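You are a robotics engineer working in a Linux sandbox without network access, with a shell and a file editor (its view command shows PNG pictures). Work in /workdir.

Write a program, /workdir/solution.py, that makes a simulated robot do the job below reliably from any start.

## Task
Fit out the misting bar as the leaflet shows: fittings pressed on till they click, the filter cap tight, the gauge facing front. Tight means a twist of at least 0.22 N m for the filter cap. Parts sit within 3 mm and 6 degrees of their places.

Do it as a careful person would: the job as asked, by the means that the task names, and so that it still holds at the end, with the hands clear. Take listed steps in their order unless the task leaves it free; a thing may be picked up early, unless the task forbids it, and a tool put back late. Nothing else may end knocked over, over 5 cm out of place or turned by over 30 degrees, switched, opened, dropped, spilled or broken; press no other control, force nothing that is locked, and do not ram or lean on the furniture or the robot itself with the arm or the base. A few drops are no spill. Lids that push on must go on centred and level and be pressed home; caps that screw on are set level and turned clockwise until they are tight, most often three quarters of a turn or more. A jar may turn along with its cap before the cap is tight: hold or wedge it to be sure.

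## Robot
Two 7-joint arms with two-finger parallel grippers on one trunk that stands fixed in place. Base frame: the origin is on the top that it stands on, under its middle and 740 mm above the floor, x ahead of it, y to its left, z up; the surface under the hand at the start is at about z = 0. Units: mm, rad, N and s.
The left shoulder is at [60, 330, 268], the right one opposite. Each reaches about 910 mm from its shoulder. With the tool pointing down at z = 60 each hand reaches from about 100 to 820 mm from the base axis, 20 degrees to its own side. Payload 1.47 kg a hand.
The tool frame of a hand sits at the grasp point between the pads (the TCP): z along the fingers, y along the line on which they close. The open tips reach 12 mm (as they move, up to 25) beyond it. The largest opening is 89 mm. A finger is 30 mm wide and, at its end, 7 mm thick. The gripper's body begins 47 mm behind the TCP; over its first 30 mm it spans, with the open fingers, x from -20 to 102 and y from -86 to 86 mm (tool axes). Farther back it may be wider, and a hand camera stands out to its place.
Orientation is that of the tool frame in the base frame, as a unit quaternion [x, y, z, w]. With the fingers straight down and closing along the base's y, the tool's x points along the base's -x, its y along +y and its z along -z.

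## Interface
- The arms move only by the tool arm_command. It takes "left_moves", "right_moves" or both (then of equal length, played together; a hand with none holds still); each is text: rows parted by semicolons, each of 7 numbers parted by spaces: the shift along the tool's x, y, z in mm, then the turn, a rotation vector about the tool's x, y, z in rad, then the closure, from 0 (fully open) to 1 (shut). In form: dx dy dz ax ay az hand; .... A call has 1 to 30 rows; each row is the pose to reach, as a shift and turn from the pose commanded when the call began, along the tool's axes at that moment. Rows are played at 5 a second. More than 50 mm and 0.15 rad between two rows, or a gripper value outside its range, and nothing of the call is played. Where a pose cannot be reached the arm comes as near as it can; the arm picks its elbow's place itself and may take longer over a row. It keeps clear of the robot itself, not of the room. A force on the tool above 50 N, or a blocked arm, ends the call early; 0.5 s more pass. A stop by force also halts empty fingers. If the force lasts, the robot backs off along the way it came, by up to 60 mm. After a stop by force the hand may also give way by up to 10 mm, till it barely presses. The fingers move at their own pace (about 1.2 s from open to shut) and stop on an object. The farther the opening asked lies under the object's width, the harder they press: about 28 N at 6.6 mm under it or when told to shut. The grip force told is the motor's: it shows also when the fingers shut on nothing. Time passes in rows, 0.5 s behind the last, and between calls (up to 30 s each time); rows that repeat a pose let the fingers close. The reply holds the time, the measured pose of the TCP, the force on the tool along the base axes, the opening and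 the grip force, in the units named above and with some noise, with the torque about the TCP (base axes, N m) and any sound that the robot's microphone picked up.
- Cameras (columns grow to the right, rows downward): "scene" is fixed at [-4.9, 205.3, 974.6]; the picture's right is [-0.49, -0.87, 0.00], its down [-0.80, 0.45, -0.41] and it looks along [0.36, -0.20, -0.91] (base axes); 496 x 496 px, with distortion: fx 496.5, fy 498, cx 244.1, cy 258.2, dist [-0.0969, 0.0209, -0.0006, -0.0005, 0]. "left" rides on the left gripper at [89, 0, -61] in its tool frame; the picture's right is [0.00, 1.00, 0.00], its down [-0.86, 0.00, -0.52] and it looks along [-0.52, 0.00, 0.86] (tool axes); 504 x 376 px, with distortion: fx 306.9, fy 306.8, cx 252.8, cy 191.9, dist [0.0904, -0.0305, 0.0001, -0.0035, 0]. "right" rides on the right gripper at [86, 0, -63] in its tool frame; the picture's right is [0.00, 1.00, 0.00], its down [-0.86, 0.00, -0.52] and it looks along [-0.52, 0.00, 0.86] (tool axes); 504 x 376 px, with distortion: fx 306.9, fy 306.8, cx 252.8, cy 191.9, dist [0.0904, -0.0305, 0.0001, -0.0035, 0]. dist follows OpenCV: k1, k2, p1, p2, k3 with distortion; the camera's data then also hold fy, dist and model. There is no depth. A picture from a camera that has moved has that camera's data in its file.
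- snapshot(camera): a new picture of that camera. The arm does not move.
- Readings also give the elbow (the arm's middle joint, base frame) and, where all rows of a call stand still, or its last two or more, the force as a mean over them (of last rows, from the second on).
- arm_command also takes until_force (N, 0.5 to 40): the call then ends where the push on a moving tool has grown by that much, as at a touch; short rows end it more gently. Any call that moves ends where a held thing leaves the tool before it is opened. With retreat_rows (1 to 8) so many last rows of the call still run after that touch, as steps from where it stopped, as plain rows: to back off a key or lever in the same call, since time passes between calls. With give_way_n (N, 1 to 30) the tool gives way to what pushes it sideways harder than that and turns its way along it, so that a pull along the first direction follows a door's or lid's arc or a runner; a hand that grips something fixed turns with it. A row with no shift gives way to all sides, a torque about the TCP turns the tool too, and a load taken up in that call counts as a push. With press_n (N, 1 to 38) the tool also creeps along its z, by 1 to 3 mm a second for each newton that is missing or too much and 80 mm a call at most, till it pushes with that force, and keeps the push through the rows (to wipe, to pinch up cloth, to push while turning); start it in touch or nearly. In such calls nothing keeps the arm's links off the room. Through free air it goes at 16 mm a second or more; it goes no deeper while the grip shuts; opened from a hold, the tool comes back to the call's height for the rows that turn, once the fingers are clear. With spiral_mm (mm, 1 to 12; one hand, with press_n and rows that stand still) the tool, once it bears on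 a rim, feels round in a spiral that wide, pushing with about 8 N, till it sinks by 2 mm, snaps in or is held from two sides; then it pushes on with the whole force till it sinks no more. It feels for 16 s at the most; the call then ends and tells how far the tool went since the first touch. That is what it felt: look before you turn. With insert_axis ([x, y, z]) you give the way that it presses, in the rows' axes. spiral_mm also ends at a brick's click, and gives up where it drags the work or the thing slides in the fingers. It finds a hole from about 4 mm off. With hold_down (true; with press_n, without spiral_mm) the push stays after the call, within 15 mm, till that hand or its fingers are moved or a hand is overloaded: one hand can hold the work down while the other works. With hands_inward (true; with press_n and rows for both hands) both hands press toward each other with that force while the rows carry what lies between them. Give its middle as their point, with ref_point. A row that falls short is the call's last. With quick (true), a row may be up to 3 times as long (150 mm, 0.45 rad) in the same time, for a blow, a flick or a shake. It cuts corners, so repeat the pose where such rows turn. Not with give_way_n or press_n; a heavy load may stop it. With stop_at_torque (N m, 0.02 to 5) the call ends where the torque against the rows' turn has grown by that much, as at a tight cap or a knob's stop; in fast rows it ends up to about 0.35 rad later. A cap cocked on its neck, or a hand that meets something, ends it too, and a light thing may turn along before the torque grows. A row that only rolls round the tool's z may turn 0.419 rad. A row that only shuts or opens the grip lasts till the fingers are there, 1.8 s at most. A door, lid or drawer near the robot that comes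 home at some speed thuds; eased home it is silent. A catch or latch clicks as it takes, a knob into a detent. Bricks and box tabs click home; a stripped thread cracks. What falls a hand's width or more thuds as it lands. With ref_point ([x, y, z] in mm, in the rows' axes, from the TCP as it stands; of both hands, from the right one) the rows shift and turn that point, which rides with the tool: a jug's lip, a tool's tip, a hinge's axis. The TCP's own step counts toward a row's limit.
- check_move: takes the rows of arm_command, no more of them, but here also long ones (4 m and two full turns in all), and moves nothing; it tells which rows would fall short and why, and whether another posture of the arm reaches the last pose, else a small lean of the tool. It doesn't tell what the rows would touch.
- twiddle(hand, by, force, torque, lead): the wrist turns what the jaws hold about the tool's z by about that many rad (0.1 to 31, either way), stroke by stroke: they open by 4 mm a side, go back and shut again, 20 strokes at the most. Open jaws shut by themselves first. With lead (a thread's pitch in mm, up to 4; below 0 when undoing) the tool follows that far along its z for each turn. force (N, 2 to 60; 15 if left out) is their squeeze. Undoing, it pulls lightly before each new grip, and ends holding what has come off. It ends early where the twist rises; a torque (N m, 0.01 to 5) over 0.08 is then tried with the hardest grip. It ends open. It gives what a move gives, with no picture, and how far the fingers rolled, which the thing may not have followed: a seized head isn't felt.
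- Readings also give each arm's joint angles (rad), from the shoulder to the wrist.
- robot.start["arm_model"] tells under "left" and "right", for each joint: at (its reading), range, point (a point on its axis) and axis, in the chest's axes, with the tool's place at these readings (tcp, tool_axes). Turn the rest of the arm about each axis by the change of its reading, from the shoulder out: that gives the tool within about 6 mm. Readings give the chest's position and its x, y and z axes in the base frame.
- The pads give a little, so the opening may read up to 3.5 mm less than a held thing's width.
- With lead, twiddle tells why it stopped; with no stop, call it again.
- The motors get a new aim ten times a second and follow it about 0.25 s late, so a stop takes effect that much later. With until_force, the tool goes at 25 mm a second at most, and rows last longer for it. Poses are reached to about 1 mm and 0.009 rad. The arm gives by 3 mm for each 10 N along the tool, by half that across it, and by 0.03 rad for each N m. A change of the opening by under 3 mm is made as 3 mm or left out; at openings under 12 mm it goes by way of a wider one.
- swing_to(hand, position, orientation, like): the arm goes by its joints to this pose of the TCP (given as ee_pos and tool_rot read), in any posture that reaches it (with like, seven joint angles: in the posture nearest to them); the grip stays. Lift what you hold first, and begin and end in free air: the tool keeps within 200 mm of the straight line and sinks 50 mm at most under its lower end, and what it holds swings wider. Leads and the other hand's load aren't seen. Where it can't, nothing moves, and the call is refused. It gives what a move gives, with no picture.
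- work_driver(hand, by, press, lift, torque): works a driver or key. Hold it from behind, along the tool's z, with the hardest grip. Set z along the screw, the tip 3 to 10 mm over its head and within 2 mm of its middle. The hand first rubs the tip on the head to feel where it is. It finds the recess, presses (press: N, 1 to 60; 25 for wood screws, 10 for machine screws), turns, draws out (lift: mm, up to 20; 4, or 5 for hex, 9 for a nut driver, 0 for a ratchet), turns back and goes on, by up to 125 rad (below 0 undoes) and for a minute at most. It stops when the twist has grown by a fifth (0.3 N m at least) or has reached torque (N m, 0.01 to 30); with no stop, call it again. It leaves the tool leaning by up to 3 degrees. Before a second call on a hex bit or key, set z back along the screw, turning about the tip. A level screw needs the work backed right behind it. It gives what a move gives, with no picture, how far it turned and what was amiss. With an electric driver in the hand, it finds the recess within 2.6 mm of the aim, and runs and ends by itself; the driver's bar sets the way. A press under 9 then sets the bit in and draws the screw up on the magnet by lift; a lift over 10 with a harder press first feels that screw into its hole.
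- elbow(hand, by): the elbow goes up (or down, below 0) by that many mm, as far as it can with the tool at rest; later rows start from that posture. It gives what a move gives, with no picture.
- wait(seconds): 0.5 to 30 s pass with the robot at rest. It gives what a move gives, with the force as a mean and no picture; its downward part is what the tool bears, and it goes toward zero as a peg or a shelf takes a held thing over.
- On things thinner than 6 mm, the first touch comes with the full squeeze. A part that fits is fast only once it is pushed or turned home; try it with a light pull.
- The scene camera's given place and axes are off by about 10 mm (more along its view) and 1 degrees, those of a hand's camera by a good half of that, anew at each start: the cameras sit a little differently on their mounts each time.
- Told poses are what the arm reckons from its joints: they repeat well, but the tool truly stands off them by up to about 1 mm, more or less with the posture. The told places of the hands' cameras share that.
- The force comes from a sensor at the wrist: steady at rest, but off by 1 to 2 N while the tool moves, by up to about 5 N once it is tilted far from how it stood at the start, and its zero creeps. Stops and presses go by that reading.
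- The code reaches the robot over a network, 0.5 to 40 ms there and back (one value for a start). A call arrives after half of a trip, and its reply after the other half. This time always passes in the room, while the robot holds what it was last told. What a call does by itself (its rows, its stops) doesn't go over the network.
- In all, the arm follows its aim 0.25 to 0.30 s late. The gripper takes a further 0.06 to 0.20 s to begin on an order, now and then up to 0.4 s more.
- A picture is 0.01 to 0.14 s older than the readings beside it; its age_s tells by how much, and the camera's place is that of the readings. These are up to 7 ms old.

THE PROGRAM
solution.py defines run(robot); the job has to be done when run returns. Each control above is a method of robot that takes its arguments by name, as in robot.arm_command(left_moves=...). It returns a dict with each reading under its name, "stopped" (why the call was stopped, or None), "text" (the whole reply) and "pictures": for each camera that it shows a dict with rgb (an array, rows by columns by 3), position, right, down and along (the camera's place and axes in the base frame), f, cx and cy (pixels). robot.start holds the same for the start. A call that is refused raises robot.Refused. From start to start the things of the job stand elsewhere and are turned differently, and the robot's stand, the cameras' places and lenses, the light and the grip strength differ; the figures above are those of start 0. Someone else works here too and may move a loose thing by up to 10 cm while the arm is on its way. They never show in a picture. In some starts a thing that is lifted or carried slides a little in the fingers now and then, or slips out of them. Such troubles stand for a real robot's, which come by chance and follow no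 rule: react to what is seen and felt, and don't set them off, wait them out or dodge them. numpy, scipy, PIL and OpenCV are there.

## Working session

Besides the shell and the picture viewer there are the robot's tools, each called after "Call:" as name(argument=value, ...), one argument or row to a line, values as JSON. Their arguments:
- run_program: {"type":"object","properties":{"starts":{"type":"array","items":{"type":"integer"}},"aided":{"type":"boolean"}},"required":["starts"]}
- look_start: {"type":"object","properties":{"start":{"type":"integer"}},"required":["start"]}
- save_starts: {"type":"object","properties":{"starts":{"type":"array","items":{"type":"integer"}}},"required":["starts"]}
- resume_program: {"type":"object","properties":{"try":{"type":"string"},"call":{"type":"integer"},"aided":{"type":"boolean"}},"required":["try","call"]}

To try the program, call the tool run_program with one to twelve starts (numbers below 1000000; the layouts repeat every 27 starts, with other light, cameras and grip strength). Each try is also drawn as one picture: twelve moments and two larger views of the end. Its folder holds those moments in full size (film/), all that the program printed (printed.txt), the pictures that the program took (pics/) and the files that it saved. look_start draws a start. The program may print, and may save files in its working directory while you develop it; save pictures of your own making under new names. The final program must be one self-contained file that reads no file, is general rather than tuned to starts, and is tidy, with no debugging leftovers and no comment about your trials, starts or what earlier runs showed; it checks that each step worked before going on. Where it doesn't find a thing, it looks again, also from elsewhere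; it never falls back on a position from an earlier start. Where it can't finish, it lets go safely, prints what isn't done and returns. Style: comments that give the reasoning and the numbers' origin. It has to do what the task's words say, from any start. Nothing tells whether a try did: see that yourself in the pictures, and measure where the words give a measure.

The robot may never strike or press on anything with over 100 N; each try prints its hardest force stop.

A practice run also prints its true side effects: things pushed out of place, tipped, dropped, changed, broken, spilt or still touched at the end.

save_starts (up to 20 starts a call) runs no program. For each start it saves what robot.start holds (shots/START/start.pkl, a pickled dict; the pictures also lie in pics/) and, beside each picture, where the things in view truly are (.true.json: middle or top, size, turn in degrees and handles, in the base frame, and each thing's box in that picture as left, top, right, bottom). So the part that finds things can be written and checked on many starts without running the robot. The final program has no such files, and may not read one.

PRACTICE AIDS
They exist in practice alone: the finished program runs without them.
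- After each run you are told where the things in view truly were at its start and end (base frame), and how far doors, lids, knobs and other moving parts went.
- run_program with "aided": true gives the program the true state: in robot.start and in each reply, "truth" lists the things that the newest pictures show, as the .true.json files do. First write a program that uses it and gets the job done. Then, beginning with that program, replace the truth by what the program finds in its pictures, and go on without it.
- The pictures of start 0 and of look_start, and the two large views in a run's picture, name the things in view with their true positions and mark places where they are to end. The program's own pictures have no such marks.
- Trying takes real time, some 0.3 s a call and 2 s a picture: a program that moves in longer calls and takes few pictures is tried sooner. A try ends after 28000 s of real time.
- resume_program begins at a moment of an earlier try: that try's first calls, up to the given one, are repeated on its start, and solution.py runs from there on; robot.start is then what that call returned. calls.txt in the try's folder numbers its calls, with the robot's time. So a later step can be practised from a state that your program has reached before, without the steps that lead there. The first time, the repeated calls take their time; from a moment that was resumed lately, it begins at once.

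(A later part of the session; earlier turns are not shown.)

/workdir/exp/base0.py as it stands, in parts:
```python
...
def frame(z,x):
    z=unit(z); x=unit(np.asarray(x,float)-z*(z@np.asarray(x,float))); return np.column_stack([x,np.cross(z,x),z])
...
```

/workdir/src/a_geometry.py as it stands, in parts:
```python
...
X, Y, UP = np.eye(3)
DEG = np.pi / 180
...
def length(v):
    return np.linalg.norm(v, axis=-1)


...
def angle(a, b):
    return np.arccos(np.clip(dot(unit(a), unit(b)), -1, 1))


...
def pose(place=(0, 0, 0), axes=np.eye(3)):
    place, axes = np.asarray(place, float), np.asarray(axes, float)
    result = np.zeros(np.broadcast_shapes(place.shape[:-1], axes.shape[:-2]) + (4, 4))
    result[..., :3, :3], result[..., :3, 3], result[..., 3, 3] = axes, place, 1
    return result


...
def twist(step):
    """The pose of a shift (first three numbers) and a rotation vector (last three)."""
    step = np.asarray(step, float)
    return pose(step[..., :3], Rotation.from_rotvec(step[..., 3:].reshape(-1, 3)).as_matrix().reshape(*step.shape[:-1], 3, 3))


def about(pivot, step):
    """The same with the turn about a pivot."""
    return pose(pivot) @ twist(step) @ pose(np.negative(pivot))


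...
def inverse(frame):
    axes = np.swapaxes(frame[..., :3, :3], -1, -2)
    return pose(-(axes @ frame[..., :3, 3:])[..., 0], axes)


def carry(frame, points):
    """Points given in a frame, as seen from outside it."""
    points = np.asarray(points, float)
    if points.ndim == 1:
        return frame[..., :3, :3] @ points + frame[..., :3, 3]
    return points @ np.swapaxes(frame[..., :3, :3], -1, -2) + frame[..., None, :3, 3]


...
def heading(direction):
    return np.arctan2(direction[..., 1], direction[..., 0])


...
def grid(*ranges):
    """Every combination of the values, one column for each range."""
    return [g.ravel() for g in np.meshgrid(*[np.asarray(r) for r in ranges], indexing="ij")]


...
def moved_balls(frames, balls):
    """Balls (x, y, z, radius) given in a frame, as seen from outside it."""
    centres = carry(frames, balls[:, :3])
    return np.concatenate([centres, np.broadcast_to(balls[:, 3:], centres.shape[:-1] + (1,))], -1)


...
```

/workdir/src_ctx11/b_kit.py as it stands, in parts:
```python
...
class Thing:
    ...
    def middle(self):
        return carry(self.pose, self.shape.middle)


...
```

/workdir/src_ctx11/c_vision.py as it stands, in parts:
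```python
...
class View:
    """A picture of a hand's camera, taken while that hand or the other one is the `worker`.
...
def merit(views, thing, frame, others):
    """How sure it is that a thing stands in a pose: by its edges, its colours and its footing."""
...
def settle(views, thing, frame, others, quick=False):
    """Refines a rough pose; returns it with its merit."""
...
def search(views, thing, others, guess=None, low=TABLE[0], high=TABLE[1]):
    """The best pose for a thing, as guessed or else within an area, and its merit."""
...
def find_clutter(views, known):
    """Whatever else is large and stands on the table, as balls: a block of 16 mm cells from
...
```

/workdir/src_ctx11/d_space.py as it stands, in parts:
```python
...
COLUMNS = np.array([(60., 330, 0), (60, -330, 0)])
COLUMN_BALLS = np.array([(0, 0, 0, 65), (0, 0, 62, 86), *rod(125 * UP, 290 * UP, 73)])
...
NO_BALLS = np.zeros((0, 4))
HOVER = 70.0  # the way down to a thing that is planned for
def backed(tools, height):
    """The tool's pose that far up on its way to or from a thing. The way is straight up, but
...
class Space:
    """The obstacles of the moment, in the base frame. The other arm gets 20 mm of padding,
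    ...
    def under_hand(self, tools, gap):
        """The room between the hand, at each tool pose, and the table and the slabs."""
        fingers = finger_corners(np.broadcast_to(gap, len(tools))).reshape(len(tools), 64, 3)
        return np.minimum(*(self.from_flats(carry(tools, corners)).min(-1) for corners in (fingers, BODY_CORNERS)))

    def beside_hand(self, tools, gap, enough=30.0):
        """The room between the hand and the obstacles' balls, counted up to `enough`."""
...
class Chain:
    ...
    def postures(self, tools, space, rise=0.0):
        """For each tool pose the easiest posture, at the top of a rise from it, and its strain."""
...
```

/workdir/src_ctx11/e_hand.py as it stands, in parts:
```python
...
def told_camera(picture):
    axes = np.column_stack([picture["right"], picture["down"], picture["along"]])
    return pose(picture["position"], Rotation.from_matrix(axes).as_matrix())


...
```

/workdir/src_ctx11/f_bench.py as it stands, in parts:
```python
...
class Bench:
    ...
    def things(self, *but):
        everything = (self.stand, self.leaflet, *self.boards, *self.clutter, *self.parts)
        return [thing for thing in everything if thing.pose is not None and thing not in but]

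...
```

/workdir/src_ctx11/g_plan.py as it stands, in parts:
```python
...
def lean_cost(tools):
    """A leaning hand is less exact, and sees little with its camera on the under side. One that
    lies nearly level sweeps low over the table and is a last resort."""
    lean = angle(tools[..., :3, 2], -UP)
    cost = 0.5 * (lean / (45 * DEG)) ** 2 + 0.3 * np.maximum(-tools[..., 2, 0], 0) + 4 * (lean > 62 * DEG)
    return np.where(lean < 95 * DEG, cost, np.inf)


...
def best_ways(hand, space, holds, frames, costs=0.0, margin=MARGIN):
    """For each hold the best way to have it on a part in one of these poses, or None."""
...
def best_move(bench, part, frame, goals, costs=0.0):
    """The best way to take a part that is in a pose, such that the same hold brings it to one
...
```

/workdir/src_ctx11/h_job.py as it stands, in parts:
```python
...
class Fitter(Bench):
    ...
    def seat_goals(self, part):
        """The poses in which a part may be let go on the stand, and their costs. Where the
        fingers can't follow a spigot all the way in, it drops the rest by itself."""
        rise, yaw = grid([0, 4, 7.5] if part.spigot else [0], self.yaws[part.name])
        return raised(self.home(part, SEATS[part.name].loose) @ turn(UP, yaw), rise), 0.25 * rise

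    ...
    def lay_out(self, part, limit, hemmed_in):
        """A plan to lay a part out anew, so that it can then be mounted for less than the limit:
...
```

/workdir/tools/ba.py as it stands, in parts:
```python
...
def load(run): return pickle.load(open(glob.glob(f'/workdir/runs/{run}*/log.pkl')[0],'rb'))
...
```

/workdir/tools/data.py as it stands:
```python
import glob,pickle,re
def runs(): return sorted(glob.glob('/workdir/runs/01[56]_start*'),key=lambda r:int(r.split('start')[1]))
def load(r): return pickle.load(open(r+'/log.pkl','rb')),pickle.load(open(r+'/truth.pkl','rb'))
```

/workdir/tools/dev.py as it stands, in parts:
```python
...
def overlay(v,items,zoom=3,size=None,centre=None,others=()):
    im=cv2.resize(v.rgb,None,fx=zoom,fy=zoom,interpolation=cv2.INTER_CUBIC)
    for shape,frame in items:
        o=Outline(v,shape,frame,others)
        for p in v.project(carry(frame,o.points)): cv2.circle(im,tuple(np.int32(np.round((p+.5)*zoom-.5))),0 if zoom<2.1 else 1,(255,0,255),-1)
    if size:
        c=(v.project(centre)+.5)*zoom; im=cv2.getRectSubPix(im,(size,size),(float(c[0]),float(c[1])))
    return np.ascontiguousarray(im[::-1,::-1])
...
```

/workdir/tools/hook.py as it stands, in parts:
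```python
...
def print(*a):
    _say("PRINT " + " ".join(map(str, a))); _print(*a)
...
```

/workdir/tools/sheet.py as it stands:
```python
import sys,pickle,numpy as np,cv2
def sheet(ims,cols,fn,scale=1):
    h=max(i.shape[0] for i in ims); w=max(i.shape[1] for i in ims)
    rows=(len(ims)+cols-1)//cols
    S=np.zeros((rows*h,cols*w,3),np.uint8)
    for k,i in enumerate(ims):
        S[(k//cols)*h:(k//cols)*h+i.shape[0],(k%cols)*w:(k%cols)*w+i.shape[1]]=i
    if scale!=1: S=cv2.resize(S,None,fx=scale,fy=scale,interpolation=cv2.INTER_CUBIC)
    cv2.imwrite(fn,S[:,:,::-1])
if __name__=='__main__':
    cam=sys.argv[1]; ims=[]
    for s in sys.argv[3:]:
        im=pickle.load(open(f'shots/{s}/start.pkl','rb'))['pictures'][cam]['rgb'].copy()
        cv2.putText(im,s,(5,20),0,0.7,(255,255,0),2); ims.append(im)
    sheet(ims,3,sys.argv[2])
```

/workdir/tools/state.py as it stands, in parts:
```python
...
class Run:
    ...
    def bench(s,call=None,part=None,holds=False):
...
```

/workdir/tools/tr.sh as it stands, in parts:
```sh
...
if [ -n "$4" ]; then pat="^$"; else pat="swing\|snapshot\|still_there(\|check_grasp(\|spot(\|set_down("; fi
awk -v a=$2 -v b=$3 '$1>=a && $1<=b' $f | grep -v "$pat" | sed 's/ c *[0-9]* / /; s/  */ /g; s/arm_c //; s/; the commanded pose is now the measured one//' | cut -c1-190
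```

Call:
run_program(
  starts=[1002,1005],
  aided=true,
)

```text
start 1002: the program ran to its end; ended at 1747 s after 872 calls; force stops 1, the hardest at 50 N; side effects: none; picture: runs/043_start1002/film.png
truly, at the start (base frame, mm): misting bar stand middle [270.0, 61.0, 37.0], turned 168.0 degrees; filter screen middle [391.0, -179.0, 25.0], turned 47.0 degrees; red riser pipe middle [457.0, 203.0, 10.0], turned -29.0 degrees; red mist nozzle middle [322.0, 239.0, 18.0], turned 131.0 degrees; yellow riser pipe middle [390.0, 290.0, 61.0], turned -90.0 degrees; yellow mist nozzle middle [228.0, 328.0, 18.0], turned 120.0 degrees; green riser pipe middle [390.0, 350.0, 74.0], turned -90.0 degrees; green mist nozzle middle [301.0, 326.0, 18.0], turned 127.0 degrees; pressure gauge middle [441.0, -324.0, 13.0], turned -148.0 degrees; end stopper middle [228.0, -379.0, 20.0], turned 113.0 degrees; tap grip middle [224.0, 200.0, 17.0], turned -177.0 degrees; hose coupling middle [166.0, 338.0, 13.0], turned 158.0 degrees; leaflet middle [570.0, -7.0, 133.0], turned -94.0 degrees; ware board middle [310.0, 290.0, 13.0], turned -90.0 degrees
truly, at the end (base frame, mm): misting bar stand middle [270.0, 62.0, 37.0], turned 168.0 degrees; red riser pipe middle [175.0, 46.0, 75.0], turned 157.0 degrees; red mist nozzle middle [175.0, 46.0, 120.0], turned -150.0 degrees; yellow riser pipe middle [243.0, 31.0, 88.0], turned 8.0 degrees; yellow mist nozzle middle [243.0, 31.0, 145.0], turned -156.0 degrees; green riser pipe middle [312.0, 16.0, 100.0], turned 50.0 degrees; green mist nozzle middle [312.0, 16.0, 169.0], turned 180.0 degrees; filter cap middle [254.0, 102.0, 76.0], turned -1.0 degrees; pressure gauge middle [180.0, 118.0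, 73.0], turned 167.0 degrees; end stopper middle [380.0, 1.0, 56.0], turned -124.0 degrees; tap grip middle [332.0, 85.0, 55.0], turned -72.0 degrees; hose coupling middle [395.0, 71.0, 71.0], turned -47.0 degrees
coupling: the fingers did not close on the coupling as planned
The misting bar is fitted out.

start 1005: the program ran to its end; ended at 1736 s after 882 calls; force stops 3, the hardest at 50 N; side effects: none; picture: runs/043_start1005/film.png
truly, at the start (base frame, mm): misting bar stand middle [235.0, -12.0, 37.0], turned -3.0 degrees; filter screen middle [457.0, -368.0, 11.0], turned -91.0 degrees; red riser pipe middle [325.0, 299.0, 19.0], turned -97.0 degrees; red mist nozzle middle [437.0, 301.0, 16.0], turned 29.0 degrees; yellow riser pipe middle [395.0, 296.0, 61.0], turned -91.0 degrees; yellow mist nozzle middle [337.0, 240.0, 18.0], turned -112.0 degrees; green riser pipe middle [396.0, 356.0, 74.0], turned -91.0 degrees; green mist nozzle middle [167.0, 307.0, 9.0], turned 167.0 degrees; filter cap middle [312.0, -354.0, 22.0], turned -91.0 degrees; pressure gauge middle [392.0, -355.0, 47.0], turned -91.0 degrees; end stopper middle [187.0, -181.0, 11.0], turned 127.0 degrees; hose coupling middle [349.0, 169.0, 13.0], turned -77.0 degrees; leaflet middle [562.0, -3.0, 133.0], turned -87.0 degrees; ware board middle [312.0, -309.0, 13.0], turned -91.0 degrees; ware board middle [315.0, 298.0, 13.0], turned -91.0 degrees
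truly, at the end (base frame, mm): misting bar stand middle [235.0, -12.0, 37.0], turned -3.0 degrees; red riser pipe middle [326.0, 19.0, 75.0], turned -54.0 degrees; red mist nozzle middle [326.0, 19.0, 119.0], turned -116.0 degrees; yellow riser pipe middle [257.0, 23.0, 88.0], turned 4.0 degrees; yellow mist nozzle middle [257.0, 23.0, 144.0], turned -73.0 degrees; green riser pipe middle [187.0, 27.0, 100.0], turned 164.0 degrees; green mist nozzle middle [187.0, 27.0, 169.0], turned 173.0 degrees; filter cap middle [258.0, -49.0, 76.0], turned -174.0 degrees; pressure gauge middle [333.0, -53.0, 73.0], turned -3.0 degrees; end stopper middle [117.0, 31.0, 56.0], turned 157.0 degrees; tap grip middle [178.0, -45.0, 55.0], turned 175.0 degrees; hose coupling middle [113.0, -41.0, 71.0], turned -99.0 degrees
screen: no longer in place: screen
The misting bar is fitted out.
```

```bash
cd /workdir; for r in runs/043_*; do b=$(basename $r); mkdir -p data/043; cp -r $r data/043/; done; mkdir -p data/042; cp -r runs/042_start1002 runs/042_start1005 data/042/; n=$(grep -n "fit_out(coupling)" runs/043_start1002/trace.txt | cut -d: -f1); awk -v n=$n 'NR>=n && NR<n+75' runs/043_start1002/trace.txt | grep -v "still_there(\|swing" | sed 's/ c *[0-9]* / /; s/  */ /g; s/arm_c //' | cut -c1-170; echo; grep -n "tap" runs/043_start1005/trace.txt | sed 's/ c *[0-9]* / /; s/  */ /g' | grep -v "still_there(" | cut -c1-170 | head -30
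```

```text
 648 t1273.8 fit_out(coupling)
 648 t1273.8 mount(coupling)
 648 t1273.8 lay_out(coupling, inf, True)
 648 t1273.8 lay_out -> (<r c5.4 phi90 lean22d w54 o60 h1.6 q[1.3 0.8 0.0 1.3 0.5 1.1 1.4]>,.)
 648 t1273.8 take(coupling, <r c5.4 phi90 lean22d w54 o60 h1.6 q[1.3 0.8 0.0 1.3 0.5 1.1 1.4]>)
 650 t1299.4 . r n1 p[178.5 332.8 235.1] f[0.3 0.5 0.1] tz0.02 g59.5
 651 t1299.4 . snapshot #122 right
 651 t1299.4 still_there -> True err[0.2 -0.4 -0.3] tilt 90.0/90 at[166 338 13]
 652 t1306.6 . r n7 {'until_force': 6.0} p[178.8 332.2 74.4] f[0.2 0.5 0.2] tz0.02 g59.5
 653 t1306.6 . snapshot #123 right
 653 t1306.6 still_there -> True err[0.4 -0.3 -0.3] tilt 90.0/90 at[166 338 13]
 654 t1307.8 . r n1 {'until_force': 6.0} p[179.1 332.6 59.4] f[0.2 0.4 0.2] tz0.02 g59.5
 655 t1309.5 . r n11 {'until_force': 4} p[174.9 334.4 48.4] f[0.2 0.2 0.3] tz0.02 g59.5
 656 t1311.3 . r n1 p[175.0 334.3 48.7] f[0.3 -0.1 0.5] tz0.01 g0.0
 656 t1311.3 take XX Setback: the fingers did not close on the coupling as planned
 656 t1311.3 mount XX Setback: the fingers did not close on the coupling as planned
 656 t1311.3 PRINT coupling: the fingers did not close on the coupling as planned
 656 t1311.3 recover(coupling, .)
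 656 t1311.3 free_hand()
 657 t1312.1 . r n1 p[174.6 333.9 58.1] f[0.3 0.3 -0.1] tz0.02 g0.0
 658 t1313.6 . r n5 p[174.4 333.6 228.6] f[0.0 0.5 -0.2] tz0.01 g0.0
 658 t1313.6 catch_up(())
 658 t1313.6 find(coupling)
 665 t1327.1 . snapshot #124 left
 667 t1329.5 . snapshot #125 left
 669 t1331.3 . snapshot #126 left
 669 t1331.3 spot((.,.,.), coupling, [166.4 337.7 12.7], 60.00)
 669 t1331.3 spot -> True err[0.4 -0.3 -0.2] tilt 90.0/90 at[171 352 13]
 669 t1331.3 find -> None err[0.4 -0.3 -0.2] tilt 90.0/90 at[171 352 13]
 669 t1331.3 mount(coupling)
 669 t1331.3 lay_out(coupling, inf, True)
 669 t1331.3 lay_out -> (<r c4.9 phi90 lean52u w54 o60 h2.2 q[1.1 1.0 0.0 1.1 1.0 1.3 -2.0]>,.)
 669 t1331.3 take(coupling, <r c4.9 phi90 lean52u w54 o60 h2.2 q[1.1 1.0 0.0 1.1 1.0 1.3 -2.0]>)
 676 t1377.3 . r n1 p[191.0 343.4 234.5] f[0.3 0.3 0.2] tz0.05 g60.1
 677 t1377.3 . snapshot #127 right
 677 t1377.3 still_there -> True err[0.4 -0.8 -0.2] tilt 90.0/90 at[171 351 13]
 678 t1384.3 . r n7 {'until_force': 6.0} p[190.9 343.6 76.6] f[0.5 0.5 0.3] tz0.08 g60.1
 679 t1384.3 . snapshot #128 right
 679 t1384.3 still_there -> True err[0.5 -0.8 -0.2] tilt 90.0/90 at[171 351 13]
 680 t1385.5 . r n1 {'until_force': 6.0} p[191.0 342.5 61.8] f[0.4 0.2 0.5] tz0.04 g60.1
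 681 t1388.3 . r n11 {'until_force': 4} p[179.7 347.7 31.8] f[0.3 0.3 0.4] tz0.05 g60.1
 682 t1390.0 . r n1 p[179.8 347.7 31.7] f[0.2 0.4 0.5] tz0.05 g54.1
 683 t1391.5 . r n5 p[190.6 343.2 61.8] f[0.1 0.4 -0.6] tz0.06 g54.1
 684 t1393.3 . r n5 p[190.6 342.7 241.9] f[0.4 0.4 -0.5] tz0.05 g54.1
 684 t1393.3 lay_down(.)
 684 t1393.3 bring_over(., 23.09)
 686 t1397.3 . snapshot #129 right
 686 t1397.3 still_there -> True err[-1.0 -0.4] yaw-0.4 at[269 62 93]
 687 t1405.8 . r n8 {'until_force': 6.0} p[271.4 -93.9 40.6] f[0.1 0.2 -0.8] tz0.00 g54.1
 688 t1405.8 . snapshot #130 right
 688 t1405.8 still_there -> True err[-1.0 -0.4] yaw-0.4 at[269 62 93]
 688 t1405.8 bring_over -> (@[256.5 -68.2 13.1],67.00,.)
 688 t1405.8 set_down(@[271.8 -93.5 5.4], 0.00)

77: 57 t 86.8 spot(., tap)
93: 57 t 86.8 catch_up((tap,screen,red nozzle,stopper))
94: 57 t 86.8 find(tap)
1221: 726 t1430.3 fit_out(tap)
1222: 726 t1430.3 mount(tap)
1223: 726 t1430.3 lay_out(tap, inf, True)
1225: 726 t1430.3 take(tap, <l c5.6 phi60 lean41u w34 o47 h2.1 q[-0.5 -0.3 0.0 2.8 0.2 1.4 2.9]>)
1265: 751 t1485.1 find(tap)
1273: 757 t1490.8 take(tap, <r c2.4 phi0 lean0u w34 o47 h1.7 q[1.1 0.3 0.0 2.1 -0.0 0.8 0.1]>)
1296: 771 t1524.0 insert(tap)
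1338: 799 t1571.4 press(tap)
1339: 799 t1571.4 touch_top(tap)
1340: 799 t1571.4 come_over(tap, <r c0.7 phi20 lean20u w0 o0 h1.4 q[1.0 -0.4 0.0 2.6 0.4 1.0 2.6]>)
```

```bash
cd /workdir && head -c 600 runs/042_start1002/calls.txt; echo; wc -l runs/042_start1002/calls.txt; cat tools/replay.py | head -40; cat tools/plan5.py | head -60
```

```text
1 6.2 s arm_command
2 7.1 s arm_command
3 9.7 s swing_to
4 11.5 s swing_to
5 14.4 s swing_to
6 14.4 s snapshot
7 16.6 s swing_to
8 16.6 s snapshot
9 18.6 s swing_to
10 18.6 s snapshot
11 21.2 s swing_to
12 23.7 s swing_to
13 26.6 s swing_to
14 28.8 s swing_to
15 28.8 s snapshot
16 30.9 s swing_to
17 30.9 s snapshot
18 32.5 s swing_to
19 32.5 s snapshot
20 37.3 s swing_to
21 37.3 s snapshot
22 39.3 s swing_to
23 39.4 s snapshot
24 41.4 s swing_to
25 41.4 s snapshot
26 43.9 s swing_to
27 43.9 s snapshot
28 47.9 s swing_to
29 48.0 s snapshot
30 50.7 s swing_to
31 50.7 s snapshot
32 53.2 s swing_t
840 runs/042_start1002/calls.txt
"""exec this; replay(run, upto) re-runs the present sources on a recorded try and returns the Fitter at that call."""
exec(open('/workdir/tools/dev.py').read())
import re as _re
class Stop(BaseException): pass
def load_run(run):
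    run=glob.glob(f'/workdir/runs/{run}*')[0] if not run.startswith('/') else run
    start,log=pickle.load(open(run+'/log.pkl','rb'))
    fs=iter(sorted((f for f in glob.glob(run+'/pics/*.png') if not os.path.basename(f).startswith('000_')),key=lambda f:int(os.path.basename(f).split('_')[0])))
    for c,p in start['pictures'].items(): p['rgb']=cv2.imread(f'{run}/pics/000_{c}.png')[:,:,::-1]
    for name,k,r in log:
        if name=='snapshot': r['file']=next(fs)
    return start,log
def with_rgb(r):
    if 'file' in r:
        r={**r,'pictures':{c:{**p,'rgb':cv2.imread(r['file'])[:,:,::-1]} for c,p in r['pictures'].items()}}
    return r
class ReplayRobot:
    class Refused(Exception): pass
    def __init__(s,run,upto=None): s.start,s.log=load_run(run); s.n=0; s.upto=len(s.log) if upto is None else upto
    def __getattr__(s,name):
        def call(**k):
            if s.n>=s.upto: raise Stop('end')
            nm,kk,r=s.log[s.n]
            if nm!=name: raise Stop(f'diverged at {s.n}: {name} vs {nm}')
            s.n+=1
            if isinstance(r,str): raise s.Refused(r)
            return with_rgb(r)
        return call
def replay(run,upto=None):
    rb=ReplayRobot(run,upto); b=Fitter(rb)
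    try: b.work(list(SEATS))
    except (Stop,Setback) as e: print('replay:',repr(e),rb.n); b.tb=e.__traceback__
    return b
def local_of(b,fn):
    tb=b.tb; out=None
    while tb:
        if tb.tb_frame.f_code.co_name==fn: out=tb.tb_frame.f_locals
        tb=tb.tb_next
    return out
def all_views(run,hands=None):
exec(open('/workdir/tools/plan1.py').read().split("if __name__")[0])
def put(b,h,q,gap=None):
    t=h.chain.tool_at(q); r=b.link.reply=dict(b.link.reply)
    r[h.side+'_joint angles']=q; r[h.side+'_ee_pos']=t[:3,3]; r[h.side+'_tool_rot']=Rotation.from_matrix(t[:3,:3]).as_quat()
    if gap is not None: r[h.side+'_finger_gap']=gap
class V: pass
DEBUG=os.environ.get('DEBUG')
def fake_swing(b,h):
    def swing(q): h.n+=1; h.trail.append(h.joints); put(b,h,q)
    h.grip=lambda g: put(b,h,h.joints,g)
    h.swing=swing; h.n=0
def tryarrive(b,w):
    try: b.arrive(w); return ''
    except Setback as e: put(b,w.hand,w.joints); return ' NOWAY'
exec(open('/workdir/tools/state.py').read())
ST=sorted(glob.glob('/workdir/data/states/*')); have={r.split('start')[1] for r in ST}
ALL=ST+[r for r in runs() if r.split('start')[1] not in have]
if len(sys.argv)>2: ALL=[r for r in ALL if r.split('start')[-1] in sys.argv[2:]]
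def bench_of(run):
    if 'states' not in run: return fake_bench(run)
    b=Run(run).bench(part='green riser',holds=True); f='/workdir/data/clutter_'+run.split('/')[-1]+'.pkl'
    if os.path.exists(f): b.clutter[0].shape.balls=pickle.load(open(f,'rb'))
    if abs(heading(b.leaflet.pose[:3,0]))>8*DEG: b.leaflet.pose=pose((440,b.leaflet.middle[1],0))
    return b
for run in ALL[int(sys.argv[1])::2]:
    b=bench_of(run); P={p.name:p for p in b.parts}; 
    for h in b.hands: fake_swing(b,h); put(b,h,h.rest_posture())
    def snap(h):
        v=V(); v.hand=h; v.eye=(h.pose@h.mount)[:3,3]; return v
    b.snap=snap; line=[]
    for n in list(SEATS)[:int(os.environ.get('N',12))]:
        p=P[n]; t0=time.time(); w=best_move(b,p,p.pose,*b.seat_goals(p)); out=''
        if not w or w.cost>AWKWARD:
            pl=b.lay_out(p,w.cost-1.5 if w else np.inf,not w)
            if pl: out=f'RELAY c{pl[0].cost:.0f} t{angle(pl[1][0][:3,2],UP)/DEG:.0f} '; p.pose=pl[1][0]; r=laid_down(p,raised(p.pose,-hovering(p,p.pose,Space(b.things(p)))),Space(b.things(p))); p.pose=p.pose if r is None else r; w=best_move(b,p,p.pose,*b.seat_goals(p))
            elif not w: out='FAIL '+str([(q.name,q.middle.round()) for q in b.parts if length(q.middle-p.middle)<120])
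        if w:
            h=w.hand; put(b,h,h.joints,w.opening); out+=tryarrive(b,w); b.hand=h; h.part,h.hold,h.grasp=p,w.hold,inverse(w.hold.tool); p.pose=None; put(b,h,h.joints,w.hold.width)
            way,=best_ways(h,b.space(h),[h.hold],*b.seat_goals(p),MARGIN-2.5); seat=SEATS[n]; out+=tryarrive(b,way).replace('WAY','CARRY')
            q=h.chain.solve(raised(way.frame@h.hold.tool,seat.foot[2]+seat.mouth+20-way.frame[2,3])[None],way.joints[None])[0][0]; put(b,h,q,w.hold.width)
            out+=f"{h.side[0]}{w.cost:.0f}"; taken=[snap(h)]; o=b.other(h); o.n=0; c=(h.pose@h.grasp)[:3,3]; t1=time.time(); S=[]
            for k in range(2):
                v=b.watch(taken)
                if not v and DEBUG:
                    sv=b.side_views(taken); sp=b.space(o,parked=False); print('  ',n,'side views',len(sv),'from',o.joints.round(1))
                    for q in sv[:2]:
                        for wy in list(o.ways_round(q,sp))[:6:5]:
                            J=np.vstack([np.linspace(a,z,3+int(np.abs(z-a).max()/.1)) for a,z in zip([o.joints,*wy],[*wy,q])]); T=o.chain.forward(J)[0]
                            g=0.1*length(T[:,None,:3,3]-T[[0,-1],:3,3])-4
                            for nm,kind in zip('ftr',sp.kinds()):
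                                r1,r2=o.room(T,kind),o.chain.room(J,kind); r=np.minimum(r1,r2); need=np.minimum(BERTH,(r[[0,-1]]+g).min(1)); i=(r-need).argmin()
                                if (r<need).any(): print('      ',q.round(1),len(wy),nm,f'{i}/{len(J)} hand {r1[i]:.0f} links {r2[i]:.0f} need {need[i]:.0f} ends',r[[0,-1]].round())
                    break
                if v: taken.append(v); S.append(unit(c-v.eye))
            out+=(f" V{len(S)}" if len(S)<2 else "")
            try: b.park(o)
            except Setback: out+=' NOPARK'
            h.part=None; put(b,h,h.chain.perch(way.joints,100),w.opening); put(b,o,o.rest_posture())
        b.stand.reshape(b.stand.shape.joined(p.shape,pose(SEATS[n].foot))); b.parts.remove(p)
        line.append(f"{n[0]+n.split()[1][0] if ' ' in n else n[:3]}:{out}" if len(out)>2 else out)
```

```bash
cd /workdir && cat tools/dev.py | head -30; cat > tools/hem1.py <<'E'
exec(open('/workdir/tools/state.py').read())
def why(b,p):
    starts=p.pose@p.twins
    for hand in b.hands:
        space=b.space(hand,p); holds=p.holds
        which, where = grid(range(len(holds)), range(len(starts)))
        tools, width, narrow, wide, _ = (np.array(column)[which] for column in zip(*holds))
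        tools = starts[where] @ tools; live=np.flatnonzero(np.isfinite(lean_cost(tools))); n=[len(live)]
        for gap in (width,narrow): live=live[space.under_hand(tools[live],gap[live])>0.9]
        n.append(len(live))
        for gap,h in ((narrow,0),(width,0),(narrow,10),(narrow,30),(narrow,HOVER)):
            live=live[space.beside_hand(backed(tools[live],h),gap[live],10)>1]; n.append(len(live))
        j,s=hand.chain.postures(tools[live],space,HOVER); j0,s0=hand.chain.postures(tools[live],Space([],NO_BALLS,-np.inf),HOVER)
        print(' ',hand.side,'holds',len(holds),'lean/under/beside..',n,'ik free',np.isfinite(s0).sum(),'ik',np.isfinite(s).sum())
if __name__=='__main__':
  for run,name in (('043_start1005','tap'),('043_start1002','coupling')):
    R=Run(run); b=R.bench(part=name,holds=True); p=R.P[name]; base=p.pose
    print(run,p.middle.round(1),'axis',base[:3,2].round(2),'x',base[:3,0].round(2)); why(b,p)
    rng=np.random.default_rng(1); res=[]
    for k in range(8):
        p.pose=about(carry(base,p.shape.middle),rng.normal(size=6)*([.7,.7,.7,.04,.04,.1] if name=='tap' else [8,12,0,0,0,.1]))@base
        t0=time.time(); w=best_move(b,p,p.pose,*b.seat_goals(p)); pl=None if w else b.lay_out(p,np.inf,True)
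        res.append(f"{'W%.0f'%w.cost if w else 'L%.0f'%pl[0].cost if pl else 'NONE'}({time.time()-t0:.0f}s)")
    print(res)
E
python3 tools/hem1.py
```

```text
import sys,pickle,time,glob
sys.path.insert(0,'/workdir/tools')
from data import *
from sheet import sheet
import os
exec(''.join(open(f).read() for f in sorted(glob.glob('/workdir/src/[a-z]_*.py'))))
np.set_printoptions(precision=2,suppress=True,linewidth=190)
class FakeHand:
    def __init__(s,side): s.side=side; s.correction=pose(); s.calibrated=False; s.casts=[]; s.part=None
    def at(s,r): s.pose=pose(r[s.side+'_ee_pos'],Rotation.from_quat(r[s.side+'_tool_rot']).as_matrix()); s.gap=r[s.side+'_finger_gap']; return s
def views_of(run,corr=False):
    L,T=load(run); H={s:FakeHand(s) for s in('left','right')}; V=[]
    if corr:
        C=pickle.load(open(run+'/corr.pkl','rb'))
        for s in H: H[s].correction=C[s]; H[s].calibrated=True
    for tag,h,r,last in L:
        v=View(r['pictures'][h],H[h].at(last),H[h]); v.tag=tag; V.append(v)
    return V,T,H
def flat(t,extra=0): return pose((t['centre'][0],t['centre'][1],0))@turn(UP,t['yaw']*DEG+extra)
def overlay(v,items,zoom=3,size=None,centre=None,others=()):
    im=cv2.resize(v.rgb,None,fx=zoom,fy=zoom,interpolation=cv2.INTER_CUBIC)
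    for shape,frame in items:
        o=Outline(v,shape,frame,others)
        for p in v.project(carry(frame,o.points)): cv2.circle(im,tuple(np.int32(np.round((p+.5)*zoom-.5))),0 if zoom<2.1 else 1,(255,0,255),-1)
    if size:
        c=(v.project(centre)+.5)*zoom; im=cv2.getRectSubPix(im,(size,size),(float(c[0]),float(c[1])))
    return np.ascontiguousarray(im[::-1,::-1])
NAMES={'cap':'filter cap','tap':'tap grip','coupling':'hose coupling','gauge':'pressure gauge','screen':'filter screen','stopper':'end stopper','stand':'misting bar stand','leaflet':'leaflet'}
for c in('red','green','yellow'): NAMES[c+' riser']=c+' riser pipe'; NAMES[c+' nozzle']=c+' mist nozzle'
def err(th,T):
043_start1005 [189.3 349.7  14.6] axis [-0.42  0.02  0.91] x [0.77 0.54 0.34]
  left holds 594 lean/under/beside.. [2480, 110, 24, 23, 23, 23, 23] ik free 14 ik 13
  right holds 594 lean/under/beside.. [2480, 110, 23, 22, 22, 22, 19] ik free 11 ik 11
['L5(5s)', 'L6(5s)', 'L6(4s)', 'L5(4s)', 'L6(4s)', 'L5(4s)', 'L6(5s)', 'L6(5s)']
043_start1002 [166.1 337.6  12.7] axis [0.38 0.93 0.  ] x [-0.92  0.37  0.13]
  left holds 918 lean/under/beside.. [12280, 641, 3, 3, 3, 3, 3] ik free 0 ik 0
  right holds 918 lean/under/beside.. [12280, 641, 3, 3, 3, 3, 3] ik free 3 ik 3
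['L5(29s)', 'L5(36s)', 'NONE(57s)', 'L5(20s)', 'NONE(58s)', 'NONE(50s)', 'L4(15s)', 'NONE(53s)']
```

```bash
cd /workdir && for r in runs/043_*; do b=$(basename $r); mkdir -p data/states/$b; cp $r/states.pkl $r/log.pkl data/states/$b/; done; cat > tools/short.py <<'E'
exec(open('/workdir/tools/dev.py').read())
def P(r,s): return pose(r[s+'_ee_pos'],Rotation.from_quat(r[s+'_tool_rot']).as_matrix())
col=Space([],np.vstack([*moved_balls(pose(COLUMNS),COLUMN_BALLS)]),-np.inf)
ok=[]
for d in sorted(glob.glob('/workdir/data/states/*')):
    if not os.path.exists(d+'/log.pkl') or d.split('/')[-1]<(sys.argv[1] if len(sys.argv)>1 else '0'): continue
    start,log=pickle.load(open(d+'/log.pkl','rb')); last=start
    for i,(name,k,r) in enumerate(log):
        if isinstance(r,str) or name in('snapshot','check_move'): continue
        if name=='arm_command' and not r.get('stopped') and 'ref_point' not in k:
            s='left' if 'left_moves' in k else 'right'; row=np.array(k[s+'_moves'].split(';')[-1].split(),float)
            want=P(last,s)@twist(row[:6]); got=P(r,s); miss=got[:3,3]-want[:3,3]; g=r[s+'_finger_gap']
            if length(row[:3])>8 and length(r[s+'_contact_force'])<3 and length(last[s+'_contact_force'])<3 and length(miss)>2.5:
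                room=col.beside_hand(np.array([got,want]),g,60)
                if room[0]<55: print(d.split('/')[-1],i+1,s[0],'at',got[:3,3].round(),'miss',miss.round(),'z',got[:3,2].round(1),'x',got[:3,0].round(1),f'g{g:.0f} room got {room[0]:.0f} want {room[1]:.0f}')
                else: ok.append(0)
            elif length(row[:3])>8:
                room=col.beside_hand(got[None],g,60)[0]
                if room<8: ok.append((s[0],round(room,1)))
        last=r
print('far shorts',ok.count(0),'reached with little room',[o for o in ok if o])
E
python3 tools/short.py 2>&1 | cut -c1-900
```

```text
033_start19 566 r at [237. 218. 119.] miss [ 0. -2. -3.] z [ 0.2 -0.1 -1. ] x [ 0.9 -0.2  0.2] g61 room got 38 want 37
033_start22 485 l at [181. 220. 149.] miss [-1. -1.  3.] z [ 0.   0.7 -0.7] x [-0.  -0.7 -0.7] g31 room got 53 want 53
040_start265 218 r at [205. 404. 197.] miss [  1.   0. -53.] z [-0.1  0.4 -0.9] x [0.1 0.9 0.4] g12 room got 27 want 26
040_start265 901 r at [184. 311. 302.] miss [  1.  -0. 138.] z [-0.3  0.1 -1. ] x [ 0.9 -0.3 -0.3] g20 room got 30 want 13
040_start265 989 r at [184. 309. 156.] miss [ 3.  1. -1.] z [-0.4  0.3 -0.9] x [0.5 0.9 0. ] g0 room got 21 want 19
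041_start22 237 l at [147. 442.  60.] miss [ 8.  0. 29.] z [-0.6  0.  -0.8] x [-0.8 -0.   0.6] g45 room got 15 want 5
041_start49 237 l at [147. 442.  59.] miss [ 8.  0. 28.] z [-0.6  0.  -0.8] x [-0.8 -0.   0.6] g45 room got 16 want 5
043_start1002 655 r at [175. 334.  48.] miss [ 7. -3. 19.] z [-0.4  0.1 -0.9] x [ 0.9 -0.3 -0.4] g60 room got 1 want 1
043_start1002 658 r at [174. 334. 229.] miss [-0. -0. -6.] z [-0.4  0.1 -0.9] x [ 0.9 -0.3 -0.4] g0 room got 15 want 18
far shorts 58 reached with little room [('r', np.float64(3.1)), ('r', np.float64(6.6)), ('r', np.float64(5.4)), ('r', np.float64(7.6)), ('r', np.float64(5.4)), ('r', np.float64(2.8)), ('r', np.float64(4.7)), ('r', np.float64(3.2)), ('r', np.float64(4.8)), ('r', np.float64(4.0)), ('r', np.float64(7.7)), ('l', np.float64(7.3)), ('r', np.float64(7.1)), ('l', np.float64(5.4)), ('l', np.float64(5.9)), ('r', np.float64(1.1)), ('r', np.float64(2.9)), ('r', np.float64(6.6)), ('r', np.float64(7.6)), ('r', np.float64(6.9)), ('r', np.float64(1.1)), ('r', np.float64(6.6))]
```

```bash
cd /workdir && ls data/042/042_start1005/pics | grep png | sort -n | tail -45 | tr '\n' ' '; cat data/042/042_start1005/pics/$(ls data/042/042_start1005/pics | grep json | sort -n | tail -20 | head -1) | head -c 700; cat > tools/hem2.py <<'E'
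exec(open('/workdir/tools/hem1.py').read().split("if __name__")[0])
import json
def loose_views(d,b,gap=0):
    fs=sorted((f for f in glob.glob(d+'/pics/*.png') if not os.path.basename(f).startswith('000_')),key=lambda f:int(os.path.basename(f).split('_')[0]))
    def view(n):
        f=fs[n-1]; pic=json.load(open(f[:-3]+'json')); pic['rgb']=cv2.imread(f)[:,:,::-1]; h=b.hands['right' in f]
        t=told_camera(pic)@inverse(h.mount); r=b.link.reply=dict(b.link.reply)
        r[h.side+'_ee_pos']=t[:3,3]; r[h.side+'_tool_rot']=Rotation.from_matrix(t[:3,:3]).as_quat(); r[h.side+'_finger_gap']=gap
        return View(pic,h,h)
    return fs,view
if __name__=='__main__':
    R=Run('043_start1005'); b=R.bench(part='tap',holds=True); p=R.P['tap']; base=p.pose
    fs,view=loose_views('/workdir/data/042/042_start1005',b); print(len(fs))
    print([(n,os.path.basename(fs[n-1])[4],int(length(view(n).eye-p.middle))) for n in range(len(fs)-45,len(fs)+1)])
E
python3 tools/hem2.py
```

```text
853_left.png 861_left.png 863_left.png 870_right.png 875_right.png 894_left.png 908_left.png 910_left.png 912_left.png 916_left.png 918_left.png 920_left.png 924_left.png 926_left.png 929_left.png 933_left.png 935_left.png 937_left.png 941_left.png 943_left.png 945_left.png 949_left.png 951_left.png 953_left.png 957_left.png 959_left.png 961_left.png 966_left.png 968_left.png 970_left.png 974_left.png 976_left.png 978_left.png 986_right.png 988_right.png 995_right.png 997_right.png 1000_left.png 1004_left.png 1018_right.png 1020_right.png 1023_right.png 1032_right.png 1034_right.png 1037_right.png {"position": [167.9, 239.0, 215.1], "right": [0.0789, 0.8718, 0.4836], "down": [0.9631, -0.1918, 0.1887], "along": [0.2573, 0.4508, -0.8548], "f": 306.9, "cx": 252.8, "cy": 191.9, "fy": 306.8, "dist": [0.0904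, -0.0305, 0.0001, -0.0035, 0], "model": "radial", "age_s": 0.031}207
[(162, 'l', 418), (163, 'l', 311), (164, 'l', 508), (165, 'l', 469), (166, 'r', 618), (167, 'r', 413), (168, 'l', 495), (169, 'l', 233), (170, 'l', 234), (171, 'l', 234), (172, 'l', 233), (173, 'l', 234), (174, 'l', 235), (175, 'l', 233), (176, 'l', 234), (177, 'l', 234), (178, 'l', 233), (179, 'l', 234), (180, 'l', 234), (181, 'l', 233), (182, 'l', 233), (183, 'l', 234), (184, 'l', 233), (185, 'l', 234), (186, 'l', 235), (187, 'l', 233), (188, 'l', 234), (189, 'l', 235), (190, 'l', 233), (191, 'l', 234), (192, 'l', 235), (193, 'l', 233), (194, 'l', 234), (195, 'l', 234), (196, 'r', 754), (197, 'r', 698), (198, 'r', 500), (199, 'r', 418), (200, '_', 316), (201, '_', 539), (202, '_', 501), (203, '_', 472), (204, '_', 485), (205, '_', 382), (206, '_', 586), (207, '_', 542)]
```

```bash
cd /workdir && cat > /tmp/t.py <<'E'
exec(open('/workdir/tools/hem2.py').read().split("if __name__")[0])
R=Run('043_start1005'); b=R.bench(part='tap',holds=True); p=R.P['tap']; base=p.pose
fs,view=loose_views('/workdir/data/042/042_start1005',b)
V=[view(n) for n in (193,194,195)]
print('043 pose',p.middle.round(1),base[:3,2].round(2),'merit',merit(V,p,base,b.things(p)))
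f,s=settle(V,p,base,b.things(p)); print('settle',carry(f,p.shape.middle).round(1),f[:3,2].round(2),f[:3,0].round(2),s)
ims=[overlay(v,[(p.shape,f)],4,300,p.middle) for v in V]
for k in range(3):
    g,s=search(V,p,b.things(),None,p.middle[:2]-60,p.middle[:2]+60); print('search',carry(g,p.shape.middle).round(1),g[:3,2].round(2),g[:3,0].round(2),s)
    p.pose=g; why(b,p); p.pose=base
ims2=[overlay(v,[(p.shape,g)],4,300,p.middle) for v in V]
cv2.imwrite('/workdir/view/a.png',np.vstack([np.hstack(ims),np.hstack(ims2)])[:,:,::-1])
E
python3 /tmp/t.py
```

```text
Traceback (most recent call last):
  File "/tmp/t.py", line 1, in <module>
    exec(open('/workdir/tools/hem2.py').read().split("if __name__")[0])
    ~~~~^^^^^^^^^^^^^^^^^^^^^^^^^^^^^^^^^^^^^^^^^^^^^^^^^^^^^^^^^^^^^^^
  File "<string>", line 1
    exec(open('/workdir/tools/hem1.py').read().split("
                                                     ^
SyntaxError: unterminated string literal (detected at line 1)
```

```bash
cd /workdir && python3 - <<'E'
a=open('tools/hem1.py').read().split("\nif __name__")[0]
b=open('tools/hem2.py').read().split("\n",1)[1].split("\nif __name__")[0]
open('tools/hem.py','w').write(a+"\n"+b+"\n")
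s=open('/tmp/t.py').read().split("\n",1)[1]
open('/tmp/t.py','w').write("exec(open('/workdir/tools/hem.py').read())\n"+s)
E
rm tools/hem2.py; python3 /tmp/t.py
```

```text
043 pose [189.3 349.7  14.6] [-0.42  0.02  0.91] merit 0.7660052189830853
settle [189.  349.4  14.1] [-0.39 -0.04  0.92] [0.77 0.54 0.35] 0.7974843371717081
search [189.1 349.3  14.1] [-0.39 -0.04  0.92] [ 0.83 -0.46  0.32] 0.8173078380333341
  left holds 594 lean/under/beside.. [2556, 108, 22, 22, 22, 22, 22] ik free 8 ik 6
  right holds 594 lean/under/beside.. [2556, 108, 21, 21, 21, 21, 17] ik free 9 ik 9
search [189.1 349.3  14.1] [-0.38 -0.04  0.92] [-0.05  1.    0.02] 0.7976243135930416
  left holds 594 lean/under/beside.. [2556, 112, 22, 22, 22, 22, 22] ik free 8 ik 7
  right holds 594 lean/under/beside.. [2556, 112, 21, 21, 21, 21, 17] ik free 9 ik 9
search [189.1 349.3  14. ] [-0.38 -0.05  0.92] [-0.83  0.47 -0.31] 0.8005404658920485
  left holds 594 lean/under/beside.. [2556, 114, 22, 22, 22, 22, 22] ik free 8 ik 7
  right holds 594 lean/under/beside.. [2556, 114, 21, 21, 21, 21, 17] ik free 9 ik 9
```

```bash
cd /workdir && cat > /tmp/t.py <<'E'
exec(open('/workdir/tools/hem.py').read())
R=Run('043_start1005'); b=R.bench(part='tap',holds=True); p=R.P['tap']; base=p.pose
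fs,view=loose_views('/workdir/data/042/042_start1005',b)
print([ (t.middle.round(1), round(heading(t.pose[:3,0])/DEG,1)) for t in b.boards])
for n in (169,181,193):
    V=[view(k) for k in (n,n+1,n+2)]
    p.pose,s=settle(V,p,base,b.things(p)); print(p.middle.round(1),p.pose[:3,2].round(2),round(s,2))
    pl=b.lay_out(p,np.inf,True); print(pl and (pl[0].hand.side,round(pl[0].cost,1),angle(pl[0].hold.tool[:3,2],-UP)/DEG))
for hand in b.hands:
    for w in filter(None,best_ways(hand,b.space(hand,p),p.holds,p.pose@p.twins)):
        t=w.frame@w.hold.tool; print(hand.side,f'c{w.cost:.1f} phi{angle(w.hold.tool[:3,2],-UP)/DEG:.0f} z',t[:3,2].round(2),'y',t[:3,1].round(2),f'w{w.hold.width:.0f} under {b.space(hand,p).under_hand(t[None],w.hold.width)[0]:.1f} beside {b.space(hand,p).beside_hand(t[None],w.hold.narrow)[0]:.1f}')
print(sorted({(round(angle(h.tool[:3,2],-UP)/DEG),round(h.width)) for h in p.holds}))
E
python3 /tmp/t.py
```

```text
[(array([314.5, 297.4,  13.1]), np.float64(-1.0)), (array([ 311.4, -309.4,   13.1]), np.float64(-0.9))]
[189.3 349.3  14. ] [-0.38 -0.05  0.92] 0.79
('right', np.float64(4.8), np.float64(59.99999999999999))
[189.1 349.3  13.9] [-0.4  -0.04  0.92] 0.79
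('right', np.float64(5.7), np.float64(59.99999999999999))
[189.  349.4  14.1] [-0.39 -0.04  0.92] 0.8
('right', np.float64(5.5), np.float64(59.99999999999999))
left c1.5 phi60 z [-0.47 -0.44 -0.76] y [ 0.51 -0.84  0.18] w34 under 1.3 beside 6.3
left c2.5 phi60 z [-0.47 -0.44 -0.76] y [-0.51  0.84 -0.18] w34 under 1.3 beside 6.3
left c1.3 phi60 z [-0.47 -0.44 -0.76] y [ 0.51 -0.84  0.18] w34 under 5.6 beside 8.6
left c2.3 phi60 z [-0.47 -0.44 -0.76] y [-0.51  0.84 -0.18] w34 under 5.6 beside 7.7
right c1.8 phi45 z [-0.3   0.35 -0.88] y [-0.41 -0.89 -0.21] w34 under 2.4 beside 3.7
right c1.1 phi60 z [-0.52  0.42 -0.75] y [0.41 0.89 0.21] w34 under 1.6 beside 3.0
right c1.6 phi60 z [-0.52  0.42 -0.75] y [0.41 0.89 0.21] w34 under 6.0 beside 2.9
right c1.4 phi75 z [-0.69  0.46 -0.56] y [0.41 0.89 0.21] w34 under 2.5 beside 2.7
right c1.3 phi75 z [-0.69  0.46 -0.56] y [0.41 0.89 0.21] w34 under 1.8 beside 3.2
right c0.9 phi75 z [-0.69  0.46 -0.56] y [0.41 0.89 0.21] w34 under 6.4 beside 8.0
right c0.9 phi75 z [-0.69  0.46 -0.56] y [0.41 0.89 0.21] w34 under 5.6 beside 7.0
right c0.9 phi75 z [-0.69  0.46 -0.56] y [0.41 0.89 0.21] w34 under 4.4 beside 6.3
[(0, 34), (15, 34), (30, 34), (37, 34), (45, 34), (60, 34), (75, 34), (90, 16), (90, 34), (105, 34), (120, 34)]
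```

View /workdir/view/a.png

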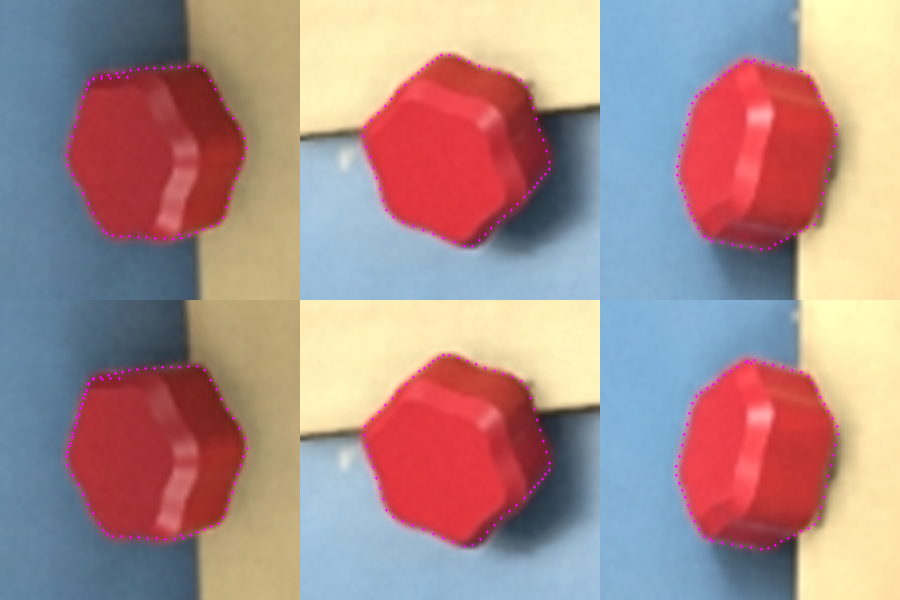

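```bash
cd /workdir && cat > /tmp/t.py <<'E'
exec(open('/workdir/tools/hem.py').read())
R=Run('043_start1005'); b=R.bench(part='tap',holds=True); p=R.P['tap']; base=p.pose
def near(c):
    c=c[(c[:,1]>150)&(c[:,1]<520)&(c[:,0]<330)]; return len(c), c.min(0,initial=999), c.max(0,initial=-999)
print('043',near(b.clutter[0].shape.balls))
for d in ('042/042_start1005','043/043_start1005'):
    fs,view=loose_views('/workdir/data/'+d,b,88.8)
    print([os.path.basename(f)[:-4] for f in fs[:30]])
    V=[view(n) for n in range(1,25)]
    c=find_clutter(V,[b.stand,b.leaflet,*b.boards]); print(d,near(c.shape.balls))
E
python3 /tmp/t.py; sed -n 855,870p data/042/042_start1005/calls.txt | tr '\n' ';'; awk '$1>=835 && $1<=930' data/042/042_start1005/calls.txt | awk '{printf "%s:%s:%s ", $1,$2,substr($4,1,3)}'
```

```text
043 (0, array([999, 999, 999, 999]), array([-999, -999, -999, -999]))
['007_right', '009_right', '011_right', '018_left', '020_left', '023_left', '025_left', '028_left', '030_left', '032_left', '035_left', '037_left', '039_left', '042_left', '044_left', '051_right', '053_right', '055_right', '058_right', '060_right', '062_right', '065_right', '067_right', '070_right', '077_left', '079_left', '083_left', '089_right', '091_right', '093_right']
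042/042_start1005 (0, array([999, 999, 999, 999]), array([-999, -999, -999, -999]))
['007_right', '009_right', '011_right', '018_left', '020_left', '023_left', '026_left', '028_left', '031_left', '033_left', '035_left', '038_left', '040_left', '043_left', '045_left', '052_right', '055_right', '057_right', '059_right', '062_right', '064_right', '066_right', '069_right', '071_right', '078_left', '080_left', '084_left', '090_right', '092_right', '094_right']
043/043_start1005 (0, array([999, 999, 999, 999]), array([-999, -999, -999, -999]))
855 1758.3 s snapshot;856 1760.1 s swing_to;857 1760.1 s snapshot;858 1773.1 s arm_command;859 1774.3 s arm_command;860 1776.0 s swing_to;861 1776.0 s snapshot;862 1778.3 s swing_to;863 1778.3 s snapshot;864 1780.1 s swing_to;865 1780.1 s snapshot;866 1794.1 s arm_command;867 1795.4 s arm_command;868 1797.1 s swing_to;869 1797.1 s snapshot;870 1799.4 s swing_to;835:1709.6:arm 836:1710.4:arm 837:1711.2:arm 838:1712.0:arm 839:1712.7:arm 840:1714.3:arm 841:1715.5:arm 842:1729.4:arm 843:1731.6:swi 844:1733.5:swi 845:1733.6:sna 846:1735.9:swi 847:1735.9:sna 848:1737.7:swi 849:1737.7:sna 850:1753.0:arm 851:1754.3:arm 852:1755.9:swi 853:1756.0:sna 854:1758.3:swi 855:1758.3:sna 856:1760.1:swi 857:1760.1:sna 858:1773.1:arm 859:1774.3:arm 860:1776.0:swi 861:1776.0:sna 862:1778.3:swi 863:1778.3:sna 864:1780.1:swi 865:1780.1:sna 866:1794.1:arm 867:1795.4:arm 868:1797.1:swi 869:1797.1:sna 870:1799.4:swi 871:1799.4:sna 872:1801.2:swi 873:1801.2:sna 874:1814.5:arm 875:1815.8:arm 876:1817.5:swi 877:1817.5:sna 878:1819.8:swi 879:1819.8:sna 880:1821.6:swi 881:1821.6:sna 882:1835.1:arm 883:1836.4:arm 884:1838.0:swi 885:1838.1:sna 886:1840.4:swi 887:1840.4:sna 888:1842.2:swi 889:1842.2:sna 890:1856.0:arm 891:1857.3:arm 892:1859.0:swi 893:1859.0:sna 894:1861.3:swi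 895:1861.3:sna 896:1863.1:swi 897:1863.1:sna 898:1876.4:arm 899:1877.5:arm 900:1879.2:swi 901:1879.2:sna 902:1881.5:swi 903:1881.5:sna 904:1883.3:swi 905:1883.3:sna 906:1896.8:arm 907:1897.9:arm 908:1899.6:swi 909:1899.6:sna 910:1901.9:swi 911:1901.9:sna 912:1903.7:swi 913:1903.7:sna 914:1917.1:arm 915:1918.5:arm 916:1928.8:swi 917:1931.0:swi 918:1933.1:swi 919:1935.2:swi 920:1936.5:arm 921:1936.6:sna 922:1943.4:arm 923:1943.4:sna 924:1944.7:arm 925:1947.4:arm 926:1948.8:arm 927:1950.2:arm 928:1951.8:arm 929:1953.7:swi 930:1953.7:sna 
```

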